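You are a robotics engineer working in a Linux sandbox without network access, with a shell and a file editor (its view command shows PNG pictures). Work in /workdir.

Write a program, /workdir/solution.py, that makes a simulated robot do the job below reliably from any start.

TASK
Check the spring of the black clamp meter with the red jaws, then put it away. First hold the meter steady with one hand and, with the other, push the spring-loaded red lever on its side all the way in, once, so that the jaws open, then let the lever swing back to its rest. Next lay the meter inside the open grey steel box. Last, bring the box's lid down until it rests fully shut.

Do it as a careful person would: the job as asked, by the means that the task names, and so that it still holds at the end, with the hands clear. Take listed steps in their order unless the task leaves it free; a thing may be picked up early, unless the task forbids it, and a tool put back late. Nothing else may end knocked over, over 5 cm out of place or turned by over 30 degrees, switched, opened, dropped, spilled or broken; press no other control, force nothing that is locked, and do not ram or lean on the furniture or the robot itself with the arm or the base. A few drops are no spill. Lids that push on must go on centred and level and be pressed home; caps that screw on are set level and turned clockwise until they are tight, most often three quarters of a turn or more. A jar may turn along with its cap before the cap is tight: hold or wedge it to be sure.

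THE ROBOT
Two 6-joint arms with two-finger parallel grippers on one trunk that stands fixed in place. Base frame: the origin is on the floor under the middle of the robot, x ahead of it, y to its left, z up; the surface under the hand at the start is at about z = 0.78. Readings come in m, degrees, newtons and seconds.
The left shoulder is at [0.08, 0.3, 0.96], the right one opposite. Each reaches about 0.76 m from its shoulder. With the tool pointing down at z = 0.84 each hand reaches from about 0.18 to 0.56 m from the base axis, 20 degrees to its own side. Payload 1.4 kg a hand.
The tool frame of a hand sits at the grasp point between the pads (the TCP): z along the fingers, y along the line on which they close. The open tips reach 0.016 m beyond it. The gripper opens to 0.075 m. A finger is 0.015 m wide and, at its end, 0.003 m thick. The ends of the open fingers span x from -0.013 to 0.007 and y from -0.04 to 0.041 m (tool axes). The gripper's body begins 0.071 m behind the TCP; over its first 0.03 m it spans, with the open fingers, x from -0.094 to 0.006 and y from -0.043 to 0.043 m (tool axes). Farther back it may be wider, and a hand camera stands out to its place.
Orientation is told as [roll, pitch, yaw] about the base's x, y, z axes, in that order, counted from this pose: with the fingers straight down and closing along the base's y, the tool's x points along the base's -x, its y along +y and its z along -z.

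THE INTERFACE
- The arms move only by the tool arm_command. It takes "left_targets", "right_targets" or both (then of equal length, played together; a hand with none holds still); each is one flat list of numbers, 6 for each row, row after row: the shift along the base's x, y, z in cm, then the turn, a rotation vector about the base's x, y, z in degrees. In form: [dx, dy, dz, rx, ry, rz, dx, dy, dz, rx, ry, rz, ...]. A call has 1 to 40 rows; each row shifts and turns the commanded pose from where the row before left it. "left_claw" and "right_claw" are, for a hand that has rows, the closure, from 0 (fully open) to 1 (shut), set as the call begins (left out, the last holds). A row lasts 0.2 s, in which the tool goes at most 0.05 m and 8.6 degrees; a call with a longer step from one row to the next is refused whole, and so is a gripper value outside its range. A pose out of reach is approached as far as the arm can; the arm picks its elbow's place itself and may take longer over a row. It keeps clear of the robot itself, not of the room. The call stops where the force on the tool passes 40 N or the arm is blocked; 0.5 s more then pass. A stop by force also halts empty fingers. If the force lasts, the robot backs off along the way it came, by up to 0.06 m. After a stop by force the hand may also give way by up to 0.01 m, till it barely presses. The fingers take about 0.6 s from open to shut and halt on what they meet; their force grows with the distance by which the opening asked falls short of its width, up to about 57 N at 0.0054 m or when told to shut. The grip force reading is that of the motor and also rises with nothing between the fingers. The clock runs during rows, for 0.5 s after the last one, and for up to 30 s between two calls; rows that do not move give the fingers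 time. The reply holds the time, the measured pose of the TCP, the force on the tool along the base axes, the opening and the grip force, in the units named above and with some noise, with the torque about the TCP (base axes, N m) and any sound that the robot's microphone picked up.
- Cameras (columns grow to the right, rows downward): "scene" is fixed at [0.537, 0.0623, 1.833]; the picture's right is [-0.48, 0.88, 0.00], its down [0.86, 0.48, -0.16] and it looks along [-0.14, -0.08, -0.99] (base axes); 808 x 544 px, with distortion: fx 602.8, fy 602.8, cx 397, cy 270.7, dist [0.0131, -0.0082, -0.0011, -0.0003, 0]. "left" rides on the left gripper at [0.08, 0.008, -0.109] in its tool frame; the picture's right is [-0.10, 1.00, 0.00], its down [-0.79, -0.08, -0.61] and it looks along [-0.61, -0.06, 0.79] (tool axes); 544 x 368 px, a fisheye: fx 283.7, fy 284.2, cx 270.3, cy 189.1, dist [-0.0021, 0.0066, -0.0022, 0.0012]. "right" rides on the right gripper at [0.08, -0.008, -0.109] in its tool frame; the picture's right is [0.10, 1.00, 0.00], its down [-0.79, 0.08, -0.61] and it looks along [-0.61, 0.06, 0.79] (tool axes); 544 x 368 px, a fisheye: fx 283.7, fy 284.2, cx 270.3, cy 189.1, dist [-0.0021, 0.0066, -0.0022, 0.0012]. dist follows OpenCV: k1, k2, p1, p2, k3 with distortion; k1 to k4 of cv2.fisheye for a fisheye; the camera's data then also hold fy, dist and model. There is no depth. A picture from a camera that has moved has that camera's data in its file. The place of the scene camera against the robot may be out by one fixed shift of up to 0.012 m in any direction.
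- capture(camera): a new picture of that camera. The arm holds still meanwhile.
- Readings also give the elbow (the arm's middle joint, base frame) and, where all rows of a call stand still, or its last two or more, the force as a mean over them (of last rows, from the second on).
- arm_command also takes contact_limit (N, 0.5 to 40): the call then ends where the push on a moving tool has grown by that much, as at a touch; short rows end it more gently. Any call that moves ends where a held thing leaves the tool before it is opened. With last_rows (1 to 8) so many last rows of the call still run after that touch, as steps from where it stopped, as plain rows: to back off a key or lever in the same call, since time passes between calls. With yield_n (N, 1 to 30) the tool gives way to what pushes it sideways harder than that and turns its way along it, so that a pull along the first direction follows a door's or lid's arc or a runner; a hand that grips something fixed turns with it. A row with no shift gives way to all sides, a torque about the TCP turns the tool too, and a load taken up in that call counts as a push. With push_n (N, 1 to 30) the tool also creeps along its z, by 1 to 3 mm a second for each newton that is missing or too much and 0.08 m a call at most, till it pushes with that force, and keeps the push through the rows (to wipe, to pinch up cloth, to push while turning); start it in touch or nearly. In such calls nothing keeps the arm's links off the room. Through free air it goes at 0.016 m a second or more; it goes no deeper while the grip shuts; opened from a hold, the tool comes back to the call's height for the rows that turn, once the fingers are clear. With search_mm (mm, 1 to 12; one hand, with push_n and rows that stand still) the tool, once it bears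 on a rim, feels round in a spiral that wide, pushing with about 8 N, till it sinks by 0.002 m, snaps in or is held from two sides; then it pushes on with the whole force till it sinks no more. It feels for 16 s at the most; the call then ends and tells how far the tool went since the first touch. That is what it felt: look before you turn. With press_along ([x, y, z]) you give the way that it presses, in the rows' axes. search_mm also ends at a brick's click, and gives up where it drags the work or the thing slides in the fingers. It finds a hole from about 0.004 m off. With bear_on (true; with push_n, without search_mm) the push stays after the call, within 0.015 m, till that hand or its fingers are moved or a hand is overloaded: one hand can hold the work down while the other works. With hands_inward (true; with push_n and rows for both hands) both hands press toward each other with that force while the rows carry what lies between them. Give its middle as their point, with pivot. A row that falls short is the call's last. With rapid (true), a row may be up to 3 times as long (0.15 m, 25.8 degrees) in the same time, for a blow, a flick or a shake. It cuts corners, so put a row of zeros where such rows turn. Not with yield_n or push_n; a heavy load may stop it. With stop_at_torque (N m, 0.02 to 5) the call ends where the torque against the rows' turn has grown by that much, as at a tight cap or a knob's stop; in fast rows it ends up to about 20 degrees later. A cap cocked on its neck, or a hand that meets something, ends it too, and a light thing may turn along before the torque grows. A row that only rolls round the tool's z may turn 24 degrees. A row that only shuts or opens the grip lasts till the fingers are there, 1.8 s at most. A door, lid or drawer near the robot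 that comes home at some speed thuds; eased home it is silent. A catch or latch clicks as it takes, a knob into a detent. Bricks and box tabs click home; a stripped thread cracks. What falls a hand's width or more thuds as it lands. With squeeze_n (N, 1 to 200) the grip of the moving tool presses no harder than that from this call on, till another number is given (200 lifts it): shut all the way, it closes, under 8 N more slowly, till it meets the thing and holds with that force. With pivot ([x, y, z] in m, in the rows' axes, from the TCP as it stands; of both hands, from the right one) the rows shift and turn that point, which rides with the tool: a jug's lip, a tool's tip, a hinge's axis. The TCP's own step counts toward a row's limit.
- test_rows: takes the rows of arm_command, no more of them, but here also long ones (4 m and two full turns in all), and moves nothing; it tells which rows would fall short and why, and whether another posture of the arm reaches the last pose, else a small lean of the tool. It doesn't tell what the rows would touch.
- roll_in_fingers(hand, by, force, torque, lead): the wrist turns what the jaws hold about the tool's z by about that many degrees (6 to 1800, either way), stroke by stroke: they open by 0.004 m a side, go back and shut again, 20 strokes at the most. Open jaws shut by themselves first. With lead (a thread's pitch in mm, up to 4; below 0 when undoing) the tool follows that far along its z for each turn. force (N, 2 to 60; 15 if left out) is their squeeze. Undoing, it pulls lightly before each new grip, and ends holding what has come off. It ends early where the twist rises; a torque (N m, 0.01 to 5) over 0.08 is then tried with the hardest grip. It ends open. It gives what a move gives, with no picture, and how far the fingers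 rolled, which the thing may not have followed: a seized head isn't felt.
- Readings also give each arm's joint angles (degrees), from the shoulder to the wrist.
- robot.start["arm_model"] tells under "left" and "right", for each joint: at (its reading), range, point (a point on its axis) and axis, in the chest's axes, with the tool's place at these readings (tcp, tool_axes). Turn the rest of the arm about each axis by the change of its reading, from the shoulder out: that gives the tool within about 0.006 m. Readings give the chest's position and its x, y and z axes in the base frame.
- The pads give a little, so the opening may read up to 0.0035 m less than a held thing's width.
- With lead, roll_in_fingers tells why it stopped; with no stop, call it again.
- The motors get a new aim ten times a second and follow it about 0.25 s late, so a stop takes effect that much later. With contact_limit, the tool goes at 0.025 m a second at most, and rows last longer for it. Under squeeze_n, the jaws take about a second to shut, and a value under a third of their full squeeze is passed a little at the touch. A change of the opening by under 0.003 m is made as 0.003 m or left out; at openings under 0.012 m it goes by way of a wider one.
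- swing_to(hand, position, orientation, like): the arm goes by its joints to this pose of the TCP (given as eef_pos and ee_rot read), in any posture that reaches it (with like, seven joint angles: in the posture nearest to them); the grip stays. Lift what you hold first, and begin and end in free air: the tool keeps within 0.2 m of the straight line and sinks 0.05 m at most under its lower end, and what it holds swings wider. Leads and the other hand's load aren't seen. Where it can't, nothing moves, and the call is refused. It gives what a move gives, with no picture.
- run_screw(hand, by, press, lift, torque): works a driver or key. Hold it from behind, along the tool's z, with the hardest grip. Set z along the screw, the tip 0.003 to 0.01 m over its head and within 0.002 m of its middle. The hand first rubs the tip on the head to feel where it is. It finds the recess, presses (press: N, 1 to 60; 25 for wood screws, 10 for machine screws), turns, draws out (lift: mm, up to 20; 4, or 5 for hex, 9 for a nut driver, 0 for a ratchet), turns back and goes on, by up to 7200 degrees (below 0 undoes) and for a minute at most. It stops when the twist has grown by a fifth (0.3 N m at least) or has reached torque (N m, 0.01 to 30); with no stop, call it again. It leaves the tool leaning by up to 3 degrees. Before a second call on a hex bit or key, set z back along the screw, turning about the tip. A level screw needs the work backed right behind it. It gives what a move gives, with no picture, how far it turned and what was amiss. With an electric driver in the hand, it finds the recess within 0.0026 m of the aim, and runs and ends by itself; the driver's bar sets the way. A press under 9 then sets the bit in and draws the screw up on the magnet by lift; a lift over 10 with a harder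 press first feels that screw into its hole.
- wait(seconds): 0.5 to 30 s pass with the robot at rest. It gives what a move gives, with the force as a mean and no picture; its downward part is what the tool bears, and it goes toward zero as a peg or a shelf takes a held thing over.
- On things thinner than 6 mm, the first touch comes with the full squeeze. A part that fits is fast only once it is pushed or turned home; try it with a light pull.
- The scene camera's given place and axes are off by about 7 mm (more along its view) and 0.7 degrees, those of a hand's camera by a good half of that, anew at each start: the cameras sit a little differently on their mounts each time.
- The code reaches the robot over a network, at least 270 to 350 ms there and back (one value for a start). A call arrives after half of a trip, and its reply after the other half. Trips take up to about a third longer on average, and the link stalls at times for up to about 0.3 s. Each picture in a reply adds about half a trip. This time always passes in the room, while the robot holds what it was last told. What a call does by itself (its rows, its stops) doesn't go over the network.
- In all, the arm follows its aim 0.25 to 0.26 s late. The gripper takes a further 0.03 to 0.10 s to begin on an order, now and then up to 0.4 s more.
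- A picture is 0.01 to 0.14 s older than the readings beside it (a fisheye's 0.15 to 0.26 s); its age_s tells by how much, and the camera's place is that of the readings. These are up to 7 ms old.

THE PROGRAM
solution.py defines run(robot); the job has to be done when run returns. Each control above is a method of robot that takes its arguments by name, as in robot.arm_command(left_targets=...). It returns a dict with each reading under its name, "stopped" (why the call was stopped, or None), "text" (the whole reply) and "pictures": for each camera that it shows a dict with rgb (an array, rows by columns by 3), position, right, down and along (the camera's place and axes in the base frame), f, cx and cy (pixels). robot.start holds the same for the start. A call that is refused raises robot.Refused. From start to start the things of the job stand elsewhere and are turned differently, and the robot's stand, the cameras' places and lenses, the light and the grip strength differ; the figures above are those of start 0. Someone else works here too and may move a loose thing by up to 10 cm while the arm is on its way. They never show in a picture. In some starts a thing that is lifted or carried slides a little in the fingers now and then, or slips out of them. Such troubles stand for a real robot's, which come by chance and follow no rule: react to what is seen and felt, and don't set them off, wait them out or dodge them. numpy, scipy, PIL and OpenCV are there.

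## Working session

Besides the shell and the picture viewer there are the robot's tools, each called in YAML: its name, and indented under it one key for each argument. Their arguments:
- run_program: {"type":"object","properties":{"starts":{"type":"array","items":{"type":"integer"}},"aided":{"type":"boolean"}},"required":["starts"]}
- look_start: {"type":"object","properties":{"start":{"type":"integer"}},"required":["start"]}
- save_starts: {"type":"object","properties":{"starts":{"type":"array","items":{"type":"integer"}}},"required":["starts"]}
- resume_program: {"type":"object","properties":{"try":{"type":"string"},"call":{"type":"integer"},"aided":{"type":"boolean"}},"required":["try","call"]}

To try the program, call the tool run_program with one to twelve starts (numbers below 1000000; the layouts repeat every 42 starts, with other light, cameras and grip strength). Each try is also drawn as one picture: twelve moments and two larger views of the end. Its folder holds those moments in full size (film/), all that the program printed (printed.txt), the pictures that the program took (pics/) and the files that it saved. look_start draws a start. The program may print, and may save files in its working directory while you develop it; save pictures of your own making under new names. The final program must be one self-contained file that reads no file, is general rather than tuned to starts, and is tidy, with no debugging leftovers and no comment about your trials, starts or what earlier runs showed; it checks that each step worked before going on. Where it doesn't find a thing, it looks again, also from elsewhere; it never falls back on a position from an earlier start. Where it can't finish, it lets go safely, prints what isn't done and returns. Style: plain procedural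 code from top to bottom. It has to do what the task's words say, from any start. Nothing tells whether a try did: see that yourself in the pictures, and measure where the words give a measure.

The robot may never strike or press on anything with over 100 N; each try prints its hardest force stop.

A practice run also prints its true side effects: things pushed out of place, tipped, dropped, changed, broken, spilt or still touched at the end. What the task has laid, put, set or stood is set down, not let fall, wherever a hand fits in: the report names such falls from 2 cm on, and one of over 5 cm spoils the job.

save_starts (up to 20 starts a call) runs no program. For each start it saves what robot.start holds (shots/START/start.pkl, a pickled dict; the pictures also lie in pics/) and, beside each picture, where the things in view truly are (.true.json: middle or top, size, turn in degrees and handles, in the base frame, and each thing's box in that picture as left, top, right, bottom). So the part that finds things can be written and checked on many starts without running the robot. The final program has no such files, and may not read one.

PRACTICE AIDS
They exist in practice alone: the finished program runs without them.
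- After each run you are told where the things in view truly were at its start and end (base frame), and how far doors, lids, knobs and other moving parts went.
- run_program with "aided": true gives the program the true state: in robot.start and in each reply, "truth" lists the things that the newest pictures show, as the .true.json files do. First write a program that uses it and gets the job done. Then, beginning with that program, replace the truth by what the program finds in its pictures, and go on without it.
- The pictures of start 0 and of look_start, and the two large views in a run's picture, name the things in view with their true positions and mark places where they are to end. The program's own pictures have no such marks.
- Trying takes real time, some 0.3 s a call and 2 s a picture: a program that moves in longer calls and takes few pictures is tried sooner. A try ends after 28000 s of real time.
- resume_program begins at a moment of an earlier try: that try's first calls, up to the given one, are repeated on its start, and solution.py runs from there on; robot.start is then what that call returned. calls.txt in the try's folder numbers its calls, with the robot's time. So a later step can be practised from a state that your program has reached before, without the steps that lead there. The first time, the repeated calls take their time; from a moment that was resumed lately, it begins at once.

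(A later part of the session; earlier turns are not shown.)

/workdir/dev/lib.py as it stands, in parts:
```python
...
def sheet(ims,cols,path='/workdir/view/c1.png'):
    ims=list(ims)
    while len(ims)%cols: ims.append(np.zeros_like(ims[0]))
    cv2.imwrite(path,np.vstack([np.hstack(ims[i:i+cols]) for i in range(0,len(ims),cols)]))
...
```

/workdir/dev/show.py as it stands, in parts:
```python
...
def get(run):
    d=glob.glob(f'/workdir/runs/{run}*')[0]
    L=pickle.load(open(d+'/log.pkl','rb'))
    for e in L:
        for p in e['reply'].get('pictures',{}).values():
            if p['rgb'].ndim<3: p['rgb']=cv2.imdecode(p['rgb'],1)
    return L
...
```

```bash
cd /workdir/dev; head -190 ../runs/012_start10/trace.txt | cut -c1-150
```

```text
1 cap scene lever -0.0 lid 105.0 M (436 -93 795 y135) 0 B (394 249 780 y-91) 0
  fit 1 meter 1.00/216 a-0.0 mv70 n6
  fit 1 box 0.80/133 a105.0 mv32 n6
  survey missing [] edge 0.288 (423 -86 795 y135) (379 253 780 y-91)
2 t5 l 9  [311.  297.8 930.6] F [ 4.1 -1.1  0.6] gap 75.1 
3 t9 l 15  [235.9 554.9 945.3] F [-0.6 -2.  -1.4] gap 75.1 
4 t13 r 15  [ 237.  -552.9  945.5] F [-1.7  6.3 -2.6] gap 75.1 
5 cap scene lever -0.0 lid 105.0 M (436 -93 795 y135) 0 B (394 249 780 y-91) 0
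  fit 5 meter 1.00/216 a-0.0 mv70 n1
  fit 5 box 0.72/232 a105.0 mv72 n1
  survey missing [] edge 0.288 (423 -86 795 y135) (379 252 780 y-92)
== check right g[10] p[7] 7.7 from (423 -86 795 y135)
6 t20 r 19  [ 465.7 -130.2  866. ] F [-13.8  -3.7  -0.4] gap 75.1 
7 cap right lever -0.0 lid 105.0 M (436 -93 795 y135) 0 B (394 249 780 y-91) 0
  adopt right meter True rise 4.3 twist [-0.   1.3  1.8] mount 1.00 change [12.7 -3.3] err [-0.6  4.   0.1]
  fit 7 meter 0.96/188 a-0.0 mv43 n1
8 t23 r 5  [ 476.7 -127.6  831.1] F [1.5 0.1 0.2] gap 75.1 
9 cap right lever -0.0 lid 105.0 M (436 -93 795 y135) 0 B (394 249 780 y-91) 0
  adopt right meter True rise 4.4 twist [-0.1  0.7  2. ] mount 1.00 change [0.7 0.8] err [0.1 4.8 0.1]
  fit 9 meter 0.95/163 a0.0 mv31 n1
10 t26 r 7  [ 476.9 -130.6  797.7] F [0.2 0.7 1.1] gap 75.1 
11 cap right lever -0.0 lid 105.0 M (436 -93 795 y135) 0 B (394 249 780 y-91) 0
  adopt right meter True rise 4.2 twist [0.  0.5 1.7] mount 1.00 change [ 0.8 -1.9] err [1.  2.9 0.1]
  fit 11 meter 0.90/146 a0.0 mv24 n1
12 t28 r 1  [ 477.3 -130.5  797.4] F [0.5 0.3 2. ] gap 59.8 
13 cap right lever -0.0 lid 105.0 M (436 -93 795 y135) 0 B (394 249 780 y-91) 0
  fit 13 meter 0.94/125 a0.0 mv24 n1
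  load [-57.1   0.1   6.7] tilt 0.3
14 t31 r 6  [ 478.1 -130.2  796.3] F [1.9 0.1 5.6] gap 59.8 
15 t33 r 6  [ 478.4 -130.3  795.7] F [1.9 0.8 8.5] gap 59.8 
16 t35 r 6  [ 478.3 -130.6  795.2] F [ 4.7  1.3 12.8] gap 59.8 
17 t37 r 6  [ 478.3 -130.1  794.5] F [ 1.4 -0.4 16.8] gap 59.8 
18 t45 l 35  [511.7 -30.3 853.3] F [-2.6  1.3  0.8] gap 75.1 
19 cap left lever -0.0 lid 105.0 M (437 -92 795 y135) 0 B (394 249 780 y-91) 0
  adopt left meter True rise -8.3 twist [-1.2  3.8 -1.1] mount 0.84 change [  0.2 -14.5] err [  0.1 -12.6   0.1]
  fit 19 meter 0.82/126 a0.0 mv25 n1
20 t47 l 1  [511.9 -29.9 848.7] F [1.9 0.1 1.4] gap 0.0 
21 t49 l 6  [491.1 -60.1 823.3] F [ 7.9 -3.4 -0.8] gap 0.0 
22 cap left lever -0.0 lid 105.0 M (437 -92 795 y135) 0 B (394 249 780 y-91) 0
  adopt left meter True rise -12.7 twist [-1.1  3.9 -1.5] mount 0.84 change [-0.5 -2.1] err [ -0.3 -14.8   0.1]
  fit 22 meter 0.67/127 a0.0 mv38 n1
23 t51 l 3  [491.1 -63.2 818. ] F [-3.4  2.1  2.2] gap 0.0 
24 t52 l 2  [492.5 -64.8 813.2] F [-3.1  2.1  1.8] gap 0.0 
25 cap left lever -0.0 lid 105.0 M (437 -92 795 y135) 0 B (394 249 780 y-91) 0
  adopt left meter True rise -12.3 twist [-0.8  3.8 -1.5] mount 0.84 change [-0.5  0.3] err [ -0.9 -14.4   0.1]
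  fit 25 meter 0.60/132 a0.0 mv34 n1
26 cap left lever -0.0 lid 105.0 M (437 -92 795 y135) 0 B (394 249 780 y-91) 0
  adopt left meter True rise -12.5 twist [-0.8  3.7 -1.6] mount 0.84 change [0.1 0.3] err [ -0.7 -14.1   0.1]
  fit 26 meter 0.60/133 a0.0 mv36 n1
27 cap right lever -0.0 lid 105.0 M (437 -92 795 y135) 0 B (394 249 780 y-91) 0
28 cap left lever -0.0 lid 105.0 M (437 -92 795 y135) 0 B (394 249 780 y-91) 0
  fit 27 meter 0.88/122 a0.9 mv19 n3
  fit 28 meter 0.61/133 a0.0 mv37 n3
  angle 0.0 pusher at [-10.6 -68.9   5.7]
29 t57 l 5  [486.4 -71.8 809.9] F [ 3.9 -1.5  0.8] gap 0.0 
30 cap right lever -0.0 lid 105.0 M (437 -92 795 y135) 0 B (394 249 780 y-91) 0
31 cap left lever -0.0 lid 105.0 M (437 -92 795 y135) 0 B (394 249 780 y-91) 0
  fit 30 meter 0.91/108 a1.3 mv13 n3
  fit 31 meter 0.61/136 a0.3 mv37 n3
  angle 0.3 pusher at [-11.3 -59.7   2.4]
32 t60 l 5  [485.8 -73.  810.1] F [ 6.6 -0.7  1.6] gap 0.0 
33 cap right lever -0.0 lid 105.0 M (437 -92 795 y135) 0 B (394 249 780 y-91) 0
34 cap left lever -0.0 lid 105.0 M (437 -92 795 y135) 0 B (394 249 780 y-91) 0
  fit 33 meter 0.90/108 a1.6 mv12 n3
  fit 34 meter 0.61/132 a0.3 mv38 n3
  angle 0.3 pusher at [-11.7 -58.4   2.6]
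35 t63 l 5  [482.8 -78.7 810.6] F [ 6.5 -1.   2.3] gap 0.0 
36 cap right lever 0.4 lid 105.0 M (437 -92 795 y135) 0 B (394 249 780 y-91) 0
37 cap left lever 0.4 lid 105.0 M (437 -92 795 y135) 0 B (394 249 780 y-91) 0
  fit 36 meter 0.92/97 a1.5 mv4 n3
  fit 37 meter 0.61/127 a0.5 mv39 n3
  angle 0.5 pusher at [-13.6 -52.2   3.1]
38 t66 l 5  [481.8 -79.9 811. ] F [7.3 2.4 1.5] gap 0.0 
39 cap right lever 0.7 lid 105.0 M (437 -92 795 y135) 0 B (394 249 780 y-91) 0
40 cap left lever 0.7 lid 105.0 M (437 -92 795 y135) 0 B (394 249 780 y-91) 0
  fit 39 meter 0.94/93 a-0.2 mv2 n3
  fit 40 meter 0.67/127 a1.1 mv43 n3
  angle 1.1 pusher at [-13.7 -50.7   3.5]
41 t69 l 5  [480.7 -82.8 811.5] F [8.1 1.9 2.7] gap 0.0 
42 cap right lever 3.1 lid 105.0 M (436 -92 795 y135) 0 B (394 249 780 y-91) 0
43 cap left lever 3.1 lid 105.0 M (436 -92 795 y135) 0 B (394 249 780 y-91) 0
  fit 42 meter 0.96/80 a0.0 mv0 n3
  fit 43 meter 0.67/122 a3.5 mv41 n3
  angle 3.5 pusher at [-15.  -47.9   4. ]
44 t72 l 5  [474.9 -96.3 812.6] F [7.1 0.8 1.5] gap 0.0 
45 cap right lever 21.3 lid 105.0 M (436 -93 795 y135) 0 B (394 249 780 y-91) 0
46 cap left lever 21.2 lid 105.0 M (436 -93 795 y135) 0 B (394 249 780 y-91) 0
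  fit 45 meter 0.99/60 a0.0 mv0 n3
  fit 46 meter 0.65/101 a21.5 mv30 n3
  angle 21.5 pusher at [-20.4 -34.2   5.1]
47 t76 l 5  [473.6 -97.6 812.6] F [8.9 2.3 2. ] gap 0.0 
48 cap right lever 21.6 lid 105.0 M (435 -93 795 y135) 0 B (394 249 780 y-91) 0
49 cap left lever 21.5 lid 105.0 M (435 -93 795 y135) 0 B (394 249 780 y-91) 0
  fit 48 meter 1.00/54 a0.0 mv0 n3
  fit 49 meter 0.71/100 a22.2 mv30 n3
  angle 22.2 pusher at [-20.4 -32.4   5.1]
50 t79 l 5  [472.6 -99.6 813.2] F [9.5 2.2 1.7] gap 0.0 
51 cap right lever 22.3 lid 105.0 M (435 -93 795 y136) 0 B (394 249 780 y-91) 0
52 cap left lever 22.2 lid 105.0 M (435 -93 795 y136) 0 B (394 249 780 y-91) 0
  fit 51 meter 1.00/38 a0.0 mv0 n3
  fit 52 meter 0.70/98 a22.8 mv30 n3
  angle 22.8 pusher at [-21.1 -30.2   5.7]
53 t82 l 5  [ 472.  -100.7  813.3] F [8.8 4.9 3. ] gap 0.0 
54 cap right lever 22.4 lid 105.0 M (435 -94 795 y136) 0 B (394 249 780 y-91) 0
55 cap left lever 22.4 lid 105.0 M (435 -94 795 y136) 0 B (394 249 780 y-91) 0
  fit 54 meter 1.00/14 a0.0 mv0 n3
  fit 55 meter 0.68/98 a23.0 mv31 n3
  angle 23.0 pusher at [-21.5 -29.    5.8]
56 t90 l 32  [491.3 -68.7 812.7] F [-6.6  2.2 -0.1] gap 0.0 
57 cap right lever -0.0 lid 105.0 M (435 -94 795 y135) 0 B (394 249 780 y-91) 0
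58 cap left lever -0.0 lid 105.0 M (435 -94 795 y135) 0 B (394 249 780 y-91) 0
  fit 57 meter 0.89/125 a1.0 mv23 n3
  fit 58 meter 0.65/126 a-0.0 mv37 n3
  angle -0.0 pusher at [-12.5 -65.3   5.2]
59 t94 l 7  [509.7 -42.1 859.5] F [-3.3  0.4 -2.5] gap 0.0 
60 t101 l 30  [239.2 554.4 961.3] F [-1.5 -4.1 -1.6] gap 0.0 
61 t102 l 1  [239.3 555.3 960.8] F [-0.4 -1.8  0.2] gap 75.1 
62 t107 r 21  [ 475.4 -130.5  797. ] F [-3.3 -0.4  1.8] gap 59.8 
63 t108 r 1  [ 474.3 -131.4  797.1] F [-1.  -0.2  1.3] gap 74.8 
64 t111 r 8  [ 477.7 -132.3  852.9] F [ 0.5 -0.2 -0.7] gap 74.8 
65 t114 r 9  [ 424.4 -155.2  934.5] F [5.7 1.3 1. ] gap 74.8 
66 t118 r 17  [ 237.5 -554.   944.7] F [ 3.9 -3.2  2. ] gap 74.8 
67 cap scene lever -0.0 lid 105.0 M (435 -93 795 y135) 0 B (394 249 780 y-91) 0
  fit 67 meter 1.00/216 a-0.0 mv70 n1
  fit 67 box 0.73/232 a105.0 mv74 n1
  survey missing [] edge 0.300 (434 -89 795 y134) (391 249 780 y-92)
== carry left g[0] roll0 to (391 249 799 y98) BOX 1.8 from (434 -89 795 y134)
68 t127 l 31  [ 464.5 -117.8  880. ] F [ 2.6 -1.   0.4] gap 75.1 
69 cap left lever -0.0 lid 105.0 M (431 -36 795 y140) 0 B (394 249 780 y-91) 0
  adopt left meter True rise -12.2 twist [2.1 4.  5.7] mount 0.86 change [ 1.7 42. ] err [  5.1 -11.2  -5.8]
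  fit 69 meter 1.00/95 a0.0 mv0 n7
70 t131 l 7  [458.9 -73.3 840.4] F [ 5.  -4.9  0. ] gap 75.1 
71 t132 l 3  [463.6 -75.7 849.6] F [ 3.5 -2.7 -0.9] gap 75.1 
72 cap left lever -0.0 lid 105.0 M (431 -36 795 y140) 0 B (394 249 780 y-91) 0
  adopt left meter True rise -13.4 twist [1.6 3.9 6. ] mount 0.90 change [-0.4  1.4] err [ 4.7 -9.8 -5.8]
  fit 72 meter 0.97/144 a0.0 mv18 n1
73 t136 l 7  [461.5 -74.3 821.3] F [-0.3 -0.9  2. ] gap 75.1 
74 cap left lever -0.0 lid 105.0 M (431 -36 795 y140) 0 B (394 249 780 y-91) 0
  adopt left meter True rise -12.5 twist [1.8 3.9 5.8] mount 0.90 change [-1. -1.] err [  3.7 -10.9  -5.8]
  fit 74 meter 0.91/147 a-0.0 mv21 n1
75 t138 l 2  [460.7 -76.  814.2] F [-6.   6.   1.5] gap 75.1 
76 t139 l 1  [462.  -76.  814.6] F [-4.6  4.6  0.5] gap 59.8 
77 cap left lever -0.0 lid 105.0 M (431 -36 795 y140) 0 B (394 249 780 y-91) 0
  fit 77 meter 0.83/116 a0.0 mv18 n1
  load [-39.2  -0.2   7.2] tilt 0.3
78 t142 l 4  [456.  -69.8 818.4] F [-2.4  3.1 -4.5] gap 59.8 
79 t143 l 4  [460.7 -74.5 832. ] F [ 4.5 -2.6 -3.8] gap 59.8 
80 cap left lever -0.0 lid 105.0 M (429 -34 811 y140) 1 B (394 249 780 y-91) 0
  fit 80 meter 0.87/116 a0.0 mv16 n1
  load [-39.3  -0.2   7.3] tilt 0.9
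81 t149 l 21  [401.9 248.  902.2] F [-3.8 -1.2 -3.9] gap 59.8 
82 t150 l 3  [399.7 250.7 890.1] F [ 3.9  0.7 -2.7] gap 59.8 
83 cap left lever -0.0 lid 105.0 M (386 291 878 y104) 6 B (394 249 780 y-91) 0
  fit 83 meter 0.90/116 a-0.0 mv22 n1
  load [-40.8  -0.2   7. ] tilt 0.1
84 cap left lever -0.0 lid 105.0 M (386 291 878 y104) 6 B (394 249 780 y-91) 0
  !! spot the left hand does not see the box
  fit 84 box 0.40/45 a105.0 mv0 n1
85 t157 l 23  [460.1 -70.5 830.3] F [-2.5  3.2 -2.9] gap 59.8 
86 t158 l 3  [464.8 -76.5 838.2] F [ 2.9 -2.5 -2.6] gap 59.8 
87 cap left lever -0.0 lid 105.0 M (434 -36 817 y140) 1 B (394 249 780 y-91) 0
  fit 87 meter 0.86/116 a0.0 mv16 n1
  load [-39.5  -0.2   7.2] tilt 0.4
88 t161 l 4  [460.  -73.6 823.1] F [-0.8  1.3 -1.5] gap 59.8 
89 t163 l 6  [463.7 -75.6 815.3] F [-2.6  2.1  1.4] gap 59.8 
90 t164 l 1  [466.6 -78.5 817.1] F [-0.3  0.  -0.2] gap 74.8 
91 t166 l 8  [470.  -80.8 877.7] F [-1.1  1.3 -2. ] gap 74.8 
  !! next_move the left hand does not see the box
92 t174 l 33  [237.4 552.1 963.8] F [-2.2 -2.3 -2.2] gap 74.8 
93 cap scene lever -0.0 lid 105.0 M (432 -36 795 y140) 0 B (394 249 780 y-91) 0
  fit 93 meter 1.00/216 a-0.0 mv70 n7
  fit 93 box 0.74/232 a105.0 mv75 n1
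  survey missing [] edge 0.300 (433 10 795 y139) (393 291 780 y-92)
== carry left g[3] roll0 to (393 291 799 y88) BOX 0.7 from (433 10 795 y139)
94 t183 l 27  [462.1 -14.3 877.8] F [-7.   4.6 -0.9] gap 74.8 
95 cap left lever -0.0 lid 105.0 M (432 -36 795 y140) 0 B (394 249 780 y-91) 0
  adopt left meter False rise -7.1 twist [1.2 3.7 6. ] mount 0.90 change [ -4.9 -58.3] err [ -3.6 -11.9  -6. ]
  !! spot the meter is not where it was
  fit 95 meter 0.95/150 a0.0 mv39 n7
  !! next_move the meter is not where it was
96 t192 l 33  [237.6 554.3 952.9] F [2.  1.9 1.6] gap 74.8 
97 cap scene lever -0.0 lid 105.0 M (432 -36 795 y140) 0 B (394 249 780 y-91) 0
  fit 97 meter 1.00/216 a-0.0 mv70 n1
  fit 97 box 0.75/232 a105.0 mv76 n1
  survey missing [] edge 0.300 (433 10 795 y139) (393 291 780 y-92)
== carry left g[3] roll0 to (393 291 799 y88) BOX 0.7 from (433 10 795 y139)
98 t201 l 27  [464.2 -17.1 871.6] F [-0.8  2.2 -0.3] gap 74.8 
99 cap left lever -0.0 lid 105.0 M (432 -36 795 y140) 0 B (394 249 780 y-91) 0
  adopt left meter False rise -6.0 twist [0.4 3.8 6.2] mount 0.90 change [ -4.2 -57.3] err [ -2.9 -11.4  -6.1]
  !! spot the meter is not where it was
```

View /workdir/runs/012_start10/film.png

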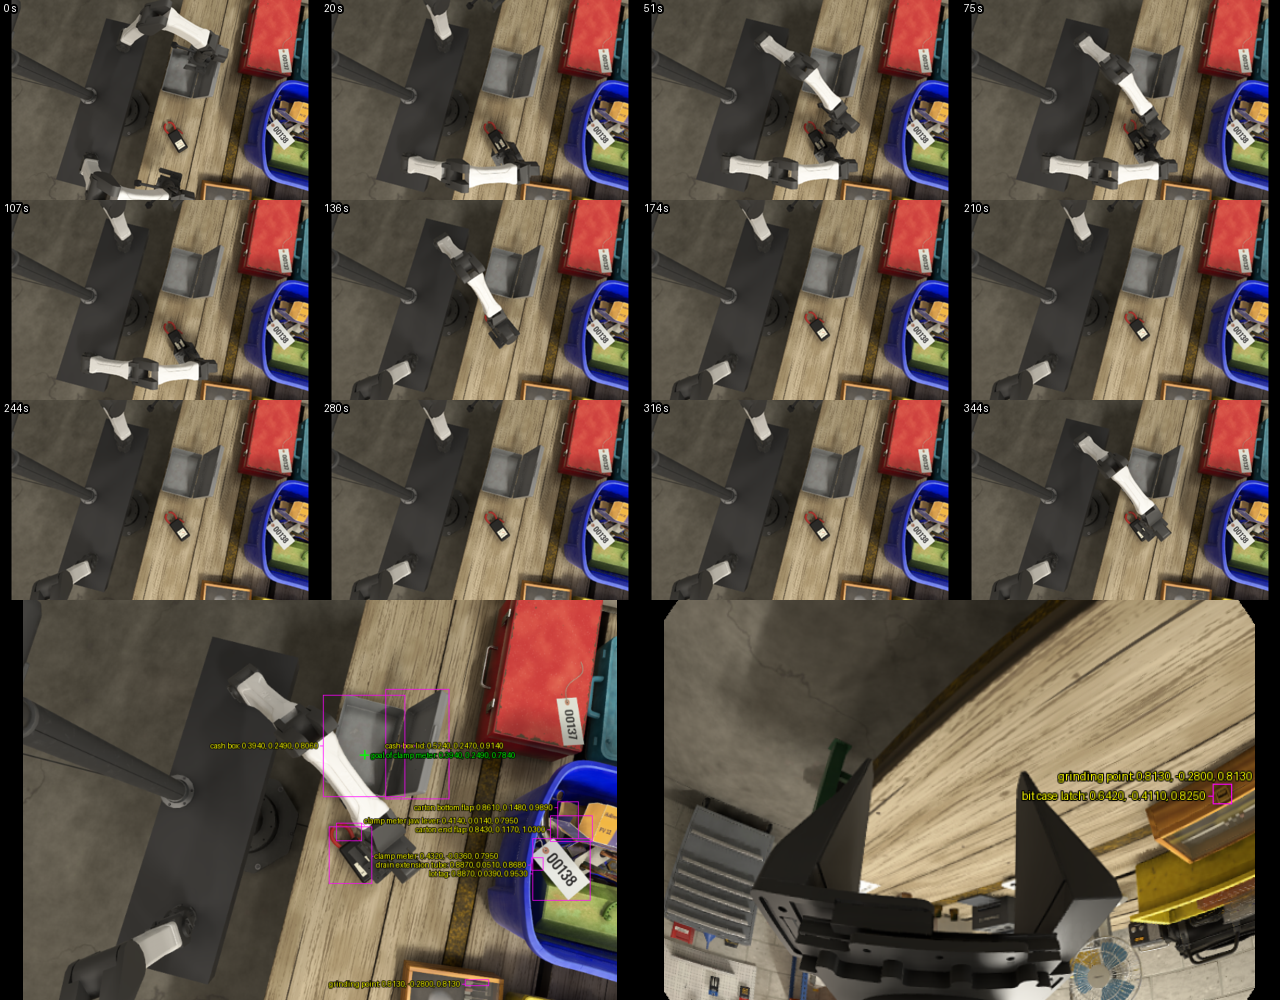

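```bash
cd /workdir/dev; cat > pics.py <<'E'
"""pics.py RUN n[:x0,y0,x1,y1] ... raw captures, brightened"""
from show import *
L={e['n']:e for e in get(sys.argv[1])};ims=[]
for a in sys.argv[2:]:
    n,_,c=a.partition(':');e=L[int(n)]
    im=e['reply']['pictures'][e['kw']['camera']]['rgb'][:,:,::-1].copy()
    if c: x0,y0,x1,y1=map(int,c.split(','));im=im[y0:y1,x0:x1]
    im=cv2.resize(np.uint8(255*(im/255.)**0.6),(544,368),interpolation=cv2.INTER_CUBIC)
    cv2.putText(im,'%s lever %s lid %s'%(n,e['truth'].get('lever'),e['truth'].get('lid')),(5,360),0,0.6,(255,255,0),1,cv2.LINE_AA);ims.append(im)
sheet(ims,min(3,len(ims)))
E
python pics.py 012 28:150,30,390,192 43:150,30,390,192 55:150,30,390,192 27:250,0,520,183 42:250,0,520,183 54:250,0,520,183 69 84 83
```

```text
(no output)
```

View /workdir/view/c1.png

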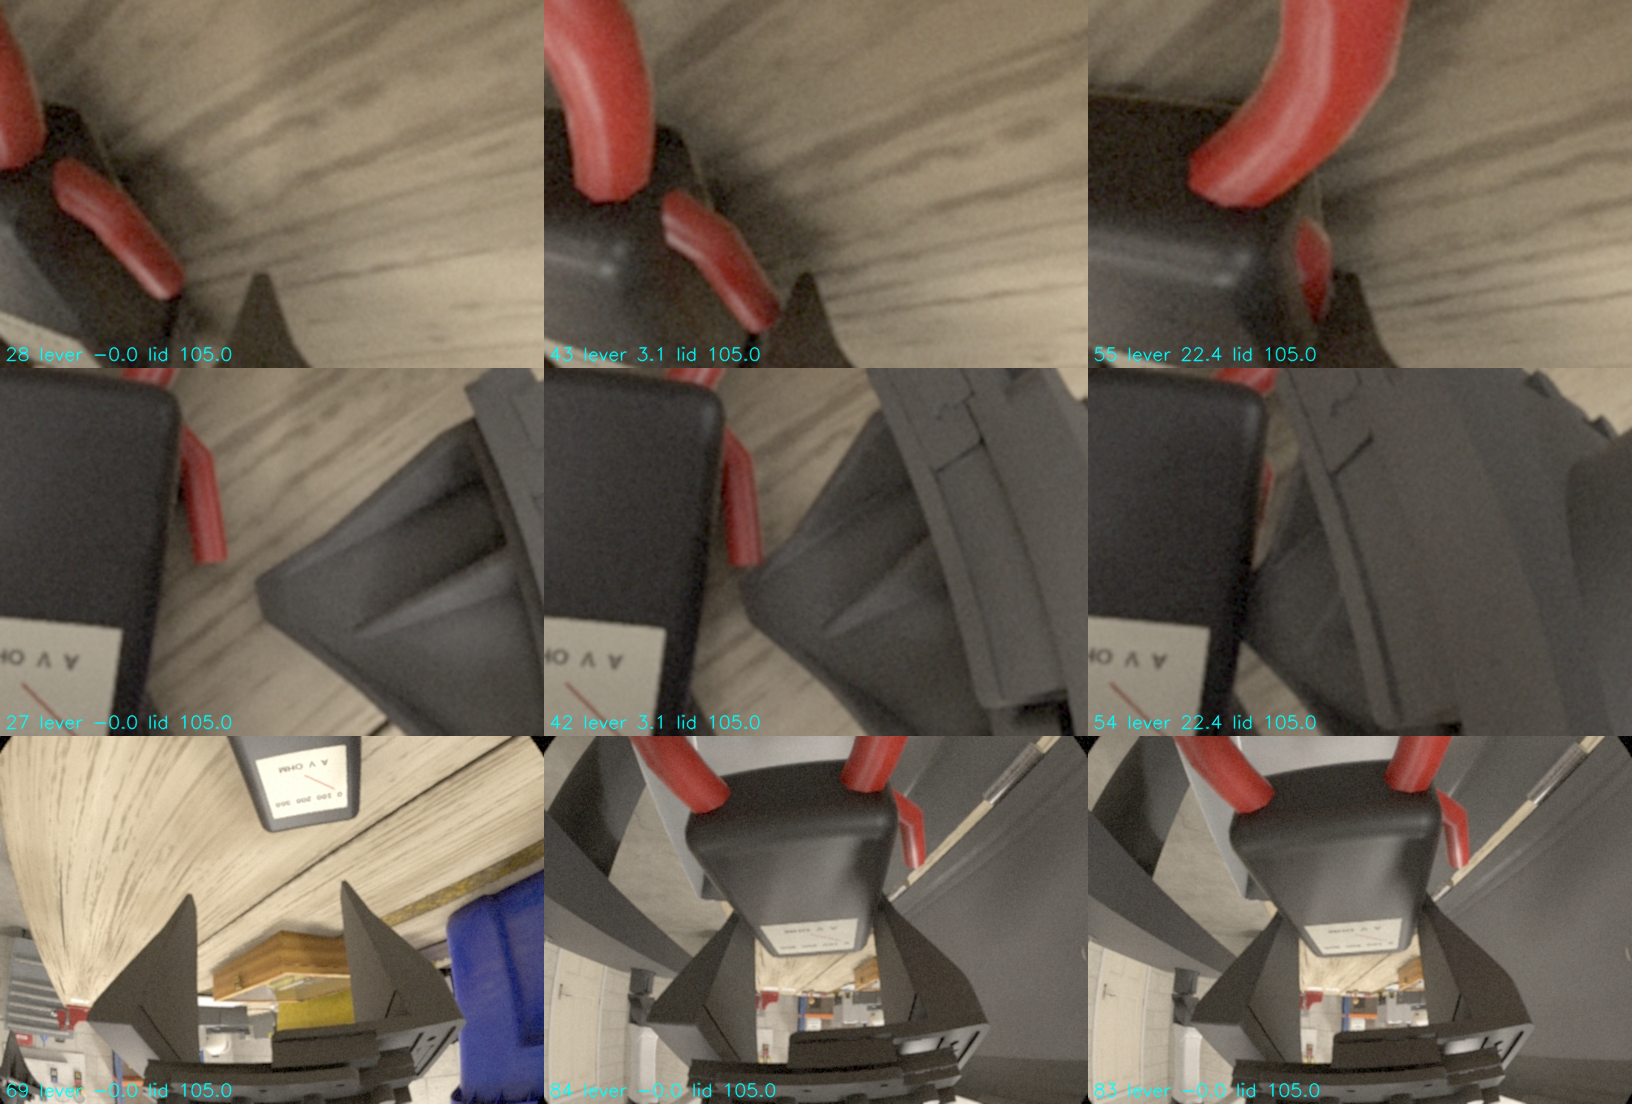

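```bash
cd /workdir/dev; ls; wc -l *.py; cat 10_geometry.py 20_arms.py
```

```text
am.py
ba.py
base.py
build.py
crop.py
debug.py
exp1.py
exp2.py
exp3.py
exp4.py
exp5.py
exp6.py
exp7.py
expcommon.py
lib.py
mont.py
parts
pics.py
show.py
summ.py
t1.py
t10.py
t11.py
t12.py
t13.py
t14.py
t15.py
t16.py
t17.py
t18.py
t19.py
t2.py
t20.py
t3.py
t4.py
t5.py
t6.py
t7.py
t8.py
t9.py
tile.py
   19 am.py
   42 ba.py
  117 base.py
   12 build.py
   12 crop.py
   73 debug.py
   30 exp1.py
   29 exp2.py
   29 exp3.py
   37 exp4.py
   15 exp5.py
   11 exp6.py
   16 exp7.py
   36 expcommon.py
   47 lib.py
   10 mont.py
   10 pics.py
   29 show.py
    8 summ.py
    7 t1.py
   20 t10.py
   27 t11.py
   20 t12.py
   11 t13.py
   13 t14.py
   18 t15.py
   13 t16.py
    7 t17.py
   11 t18.py
   15 t19.py
   23 t2.py
    8 t20.py
   30 t3.py
   36 t4.py
   13 t5.py
   21 t6.py
   10 t7.py
   19 t8.py
   46 t9.py
   11 tile.py
  961 totalcat: 10_geometry.py: No such file or directory
cat: 20_arms.py: No such file or directory
```

```bash
cd /workdir/dev; cat 30_things.py 40_vision.py
```

```text
cat: 30_things.py: No such file or directory
cat: 40_vision.py: No such file or directory
```

```bash
cd /workdir/dev/parts; wc -l *; cat 10_geometry.py 20_arms.py
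```

```text
   88 10_geometry.py
   93 20_arms.py
  104 30_things.py
  246 40_vision.py
  128 50_clearance.py
  126 60_meter_plans.py
   80 65_lid_plans.py
  261 70_robot.py
  161 80_task.py
 1287 total
"""Check the clamp meter's spring, lay the meter in the steel box and shut the lid."""
import cv2
import numpy as np
from scipy.spatial.transform import Rotation

# ---------------------------------------------------------------- geometry
# A pose is a 4 x 4 matrix; most functions here also take stacks of poses.

UP = np.array([0.0, 0.0, 1.0])
TABLE = 0.78


def pose(R=np.eye(3), p=(0, 0, 0)):
    R, p = np.asarray(R, float), np.asarray(p, float)
    T = np.zeros(np.broadcast_shapes(R.shape[:-2], p.shape[:-1]) + (4, 4))
    T[..., :3, :3], T[..., :3, 3], T[..., 3, 3] = R, p, 1
    return T


def vector(x, y, z):
    return np.stack(np.broadcast_arrays(x, y, z), -1).astype(float)


def shift(x, y, z):
    return pose(p=vector(x, y, z))


def spin(x, y, z):
    """The turn by a rotation vector in degrees."""
    v = vector(x, y, z)
    R = Rotation.from_rotvec(v.reshape(-1, 3), degrees=True).as_matrix()
    return pose(R.reshape(v.shape[:-1] + (3, 3)))


def spin_of(T):
    return Rotation.from_matrix(T[..., :3, :3]).as_rotvec(degrees=True)


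def inverse(T):
    R = np.swapaxes(T[..., :3, :3], -1, -2)
    return pose(R, -(R @ T[..., :3, 3:])[..., 0])


def place(T, points):
    """Rows of points, carried by the pose."""
    return np.asarray(points, float) @ np.swapaxes(T[..., :3, :3], -1, -2) + T[..., None, :3, 3]


def unit(v):
    return v / (np.linalg.norm(v, axis=-1, keepdims=True) + 1e-12)


def yaw_of(T):
    return np.degrees(np.arctan2(T[1, 0], T[0, 0]))


def tilt_of(T):
    return np.degrees(np.arccos(np.clip(T[2, 2], -1, 1)))


def levelled(T, z):
    return shift(T[0, 3], T[1, 3], z) @ spin(0, 0, yaw_of(T))


def apart(A, B):
    """Distance and angle between two poses."""
    return np.linalg.norm(A[:3, 3] - B[:3, 3]), np.linalg.norm(spin_of(inverse(A) @ B))


def near(A, B, distance, angle):
    return bool(np.all(np.less(apart(A, B), (distance, angle))))


def line(A, B, step=0.02, turn=6.0):
    """Poses on the straight way from A (left out) to B."""
    distance, angle = apart(A, B)
    n = int(np.ceil(max(distance / step, angle / turn, 1e-6)))
    s = np.arange(1, n + 1)[:, None] / n
    turns = spin(*(s * spin_of(B @ inverse(A))).T)
    return pose(turns[:, :3, :3] @ A[:3, :3], A[:3, 3] + s * (B[:3, 3] - A[:3, 3]))


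def grid(*axes):
    return [a.ravel() for a in np.meshgrid(*axes, indexing="ij")]


DOWN = spin(0, 180, 0)

# ---------------------------------------------------------------- the arms

SIDE = {"left": 1.0, "right": -1.0}
OTHER = {"left": "right", "right": "left"}
UPPER_ARM, FOREARM, FOREARM_BEND = 0.264, 0.2522, 13.76
WRIST, HAND_LENGTH, HAND_OFFSET = 0.074, 0.1663, 0.044
OPEN, TIP = 0.075, 0.016
# The elbow is kept bent: a nearly straight arm reads forces that are not there.
JOINT_LOW = np.array([-120.0, -75, 38, -88, 2, -118])
JOINT_HIGH = np.array([120.0, 118, 170, 88, 178, 118])


def arm_plane(hand, azimuth):
    out = vector(np.cos(azimuth), np.sin(azimuth), 0)
    return np.array([0.06, 0.3 * SIDE[hand], 0.96]) + 0.02 * out, out, np.cross(UP, out)


def joints_for(hand, T):
    """The six joint angles that put the tool at T; a pose out of reach gives a straight elbow."""
    s, x, z = SIDE[hand], T[..., :3, 0], T[..., :3, 2]
    wrist = T[..., :3, 3] - HAND_LENGTH * z - HAND_OFFSET * x
    azimuth = np.arctan2(wrist[..., 1] - 0.3 * s, wrist[..., 0] - 0.06)
    shoulder, out, left = arm_plane(hand, azimuth)
    swing = np.arcsin(np.clip(np.sum(z * left, -1), -1, 1))
    dip = np.arctan2(np.sum(z * out, -1), z[..., 2]) % (2 * np.pi) - np.pi / 2
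    a = np.sum((wrist - shoulder) * out, -1) - WRIST * np.cos(dip)
    b = (wrist - shoulder)[..., 2] + WRIST * np.sin(dip)
    bend = np.arccos(np.clip((a * a + b * b - UPPER_ARM ** 2 - FOREARM ** 2) / (2 * UPPER_ARM * FOREARM), -1, 1))
    lean = np.arctan2(a, b) - np.arctan2(FOREARM * np.sin(bend), UPPER_ARM + FOREARM * np.cos(bend))
    below = -np.sin(dip)[..., None] * out - np.cos(dip)[..., None] * UP
    roll = np.arctan2(np.sum(np.cross(below, x) * z, -1), np.sum(below * x, -1))
    q = np.degrees(np.stack([-s * azimuth, lean, bend, dip - lean - bend, s * swing, -s * roll], -1))
    return q + [0, 0, FOREARM_BEND, 90 - FOREARM_BEND, 90, 0]


def joint_room(q):
    return np.minimum(q - JOINT_LOW, JOINT_HIGH - q).min(-1)


def arm_at(hand, q):
    """The tool's pose for these joint angles, and balls (x, y, z, radius) that fill the arm."""
    s = SIDE[hand]
    angle = np.radians(q - np.array([0, 0, FOREARM_BEND, 90 - FOREARM_BEND, 90, 0]))[..., None]
    lean, fore, dip = (angle[..., 1:k, :].sum(-2) for k in (2, 3, 4))
    swing, roll = s * angle[..., 4, :], -s * angle[..., 5, :]
    shoulder, out, left = arm_plane(hand, -s * angle[..., 0, 0])
    elbow = shoulder + UPPER_ARM * (np.sin(lean) * out + np.cos(lean) * UP)
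    fore_end = elbow + FOREARM * (np.sin(fore) * out + np.cos(fore) * UP)
    ahead, below = np.cos(dip) * out - np.sin(dip) * UP, -np.sin(dip) * out - np.cos(dip) * UP
    wrist = fore_end + WRIST * ahead
    z = np.cos(swing) * ahead + np.sin(swing) * left
    x = np.cos(roll) * below + np.sin(roll) * np.cross(z, below)
    T = pose(np.stack([x, np.cross(z, x), z], -1), wrist + HAND_LENGTH * z + HAND_OFFSET * x)
    centres = [shoulder + k * (elbow - shoulder) for k in np.linspace(0.3, 1, 5)]
    centres += [elbow + k * (fore_end - elbow) for k in np.linspace(0.17, 1, 6)]
    centres += [wrist - 0.035 * ahead - 0.03 * below, wrist - 0.035 * below, wrist - 0.068 * below]
    centres = np.stack(centres, -2)
    radii = np.broadcast_to([0.045] * 11 + [0.037] * 3, centres.shape[:-1])
    return T, np.concatenate([centres, radii[..., None]], -1)


def finger_balls(gap):
    """Balls that fill the two wedge-shaped fingers, in the tool's frame."""
    balls = []
    for z, back, thick in [(0.0145, -0.007, 0.003), (0.007, -0.014, 0.005), (0, -0.021, 0.006),
                           (-0.009, -0.029, 0.009), (-0.019, -0.038, 0.013), (-0.031, -0.052, 0.018),
                           (-0.044, -0.075, 0.025), (-0.057, -0.096, 0.031)]:
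        r = thick / 2
        for x in np.linspace(back + r, 0.007 - r, 2 + int((0.007 - back - thick) / max(thick, 0.012))):
            balls += [(x, side * (gap / 2 + r), z, r) for side in (-1, 1)]
    return np.array(balls)


PALM_BALLS = np.array([(x, y, -0.077, 0.013) for x in np.linspace(-0.084, -0.004, 5)
                       for y in np.linspace(-0.034, 0.034, 4)]
                      + [(-0.044, 0, z, 0.032) for z in (-0.11, -0.138, -0.166)] + [(-0.08, 0, -0.096, 0.02)])
CAMERA_BALLS = np.array([(x, 0, -0.117, 0.009) for x in np.linspace(-0.005, 0.06, 6)] + [(0.087, 0, -0.117, 0.024)])


def hand_balls(gap):
    return np.vstack([finger_balls(gap), PALM_BALLS, CAMERA_BALLS])


def place_balls(T, balls):
    centres = place(T, balls[:, :3])
    return np.concatenate([centres, np.broadcast_to(balls[:, 3:], centres.shape[:-1] + (1,))], -1)


def body_balls(hand, q, tool_balls):
    T, arm = arm_at(hand, q)
    return np.concatenate([place_balls(T, tool_balls), arm], -2)
```

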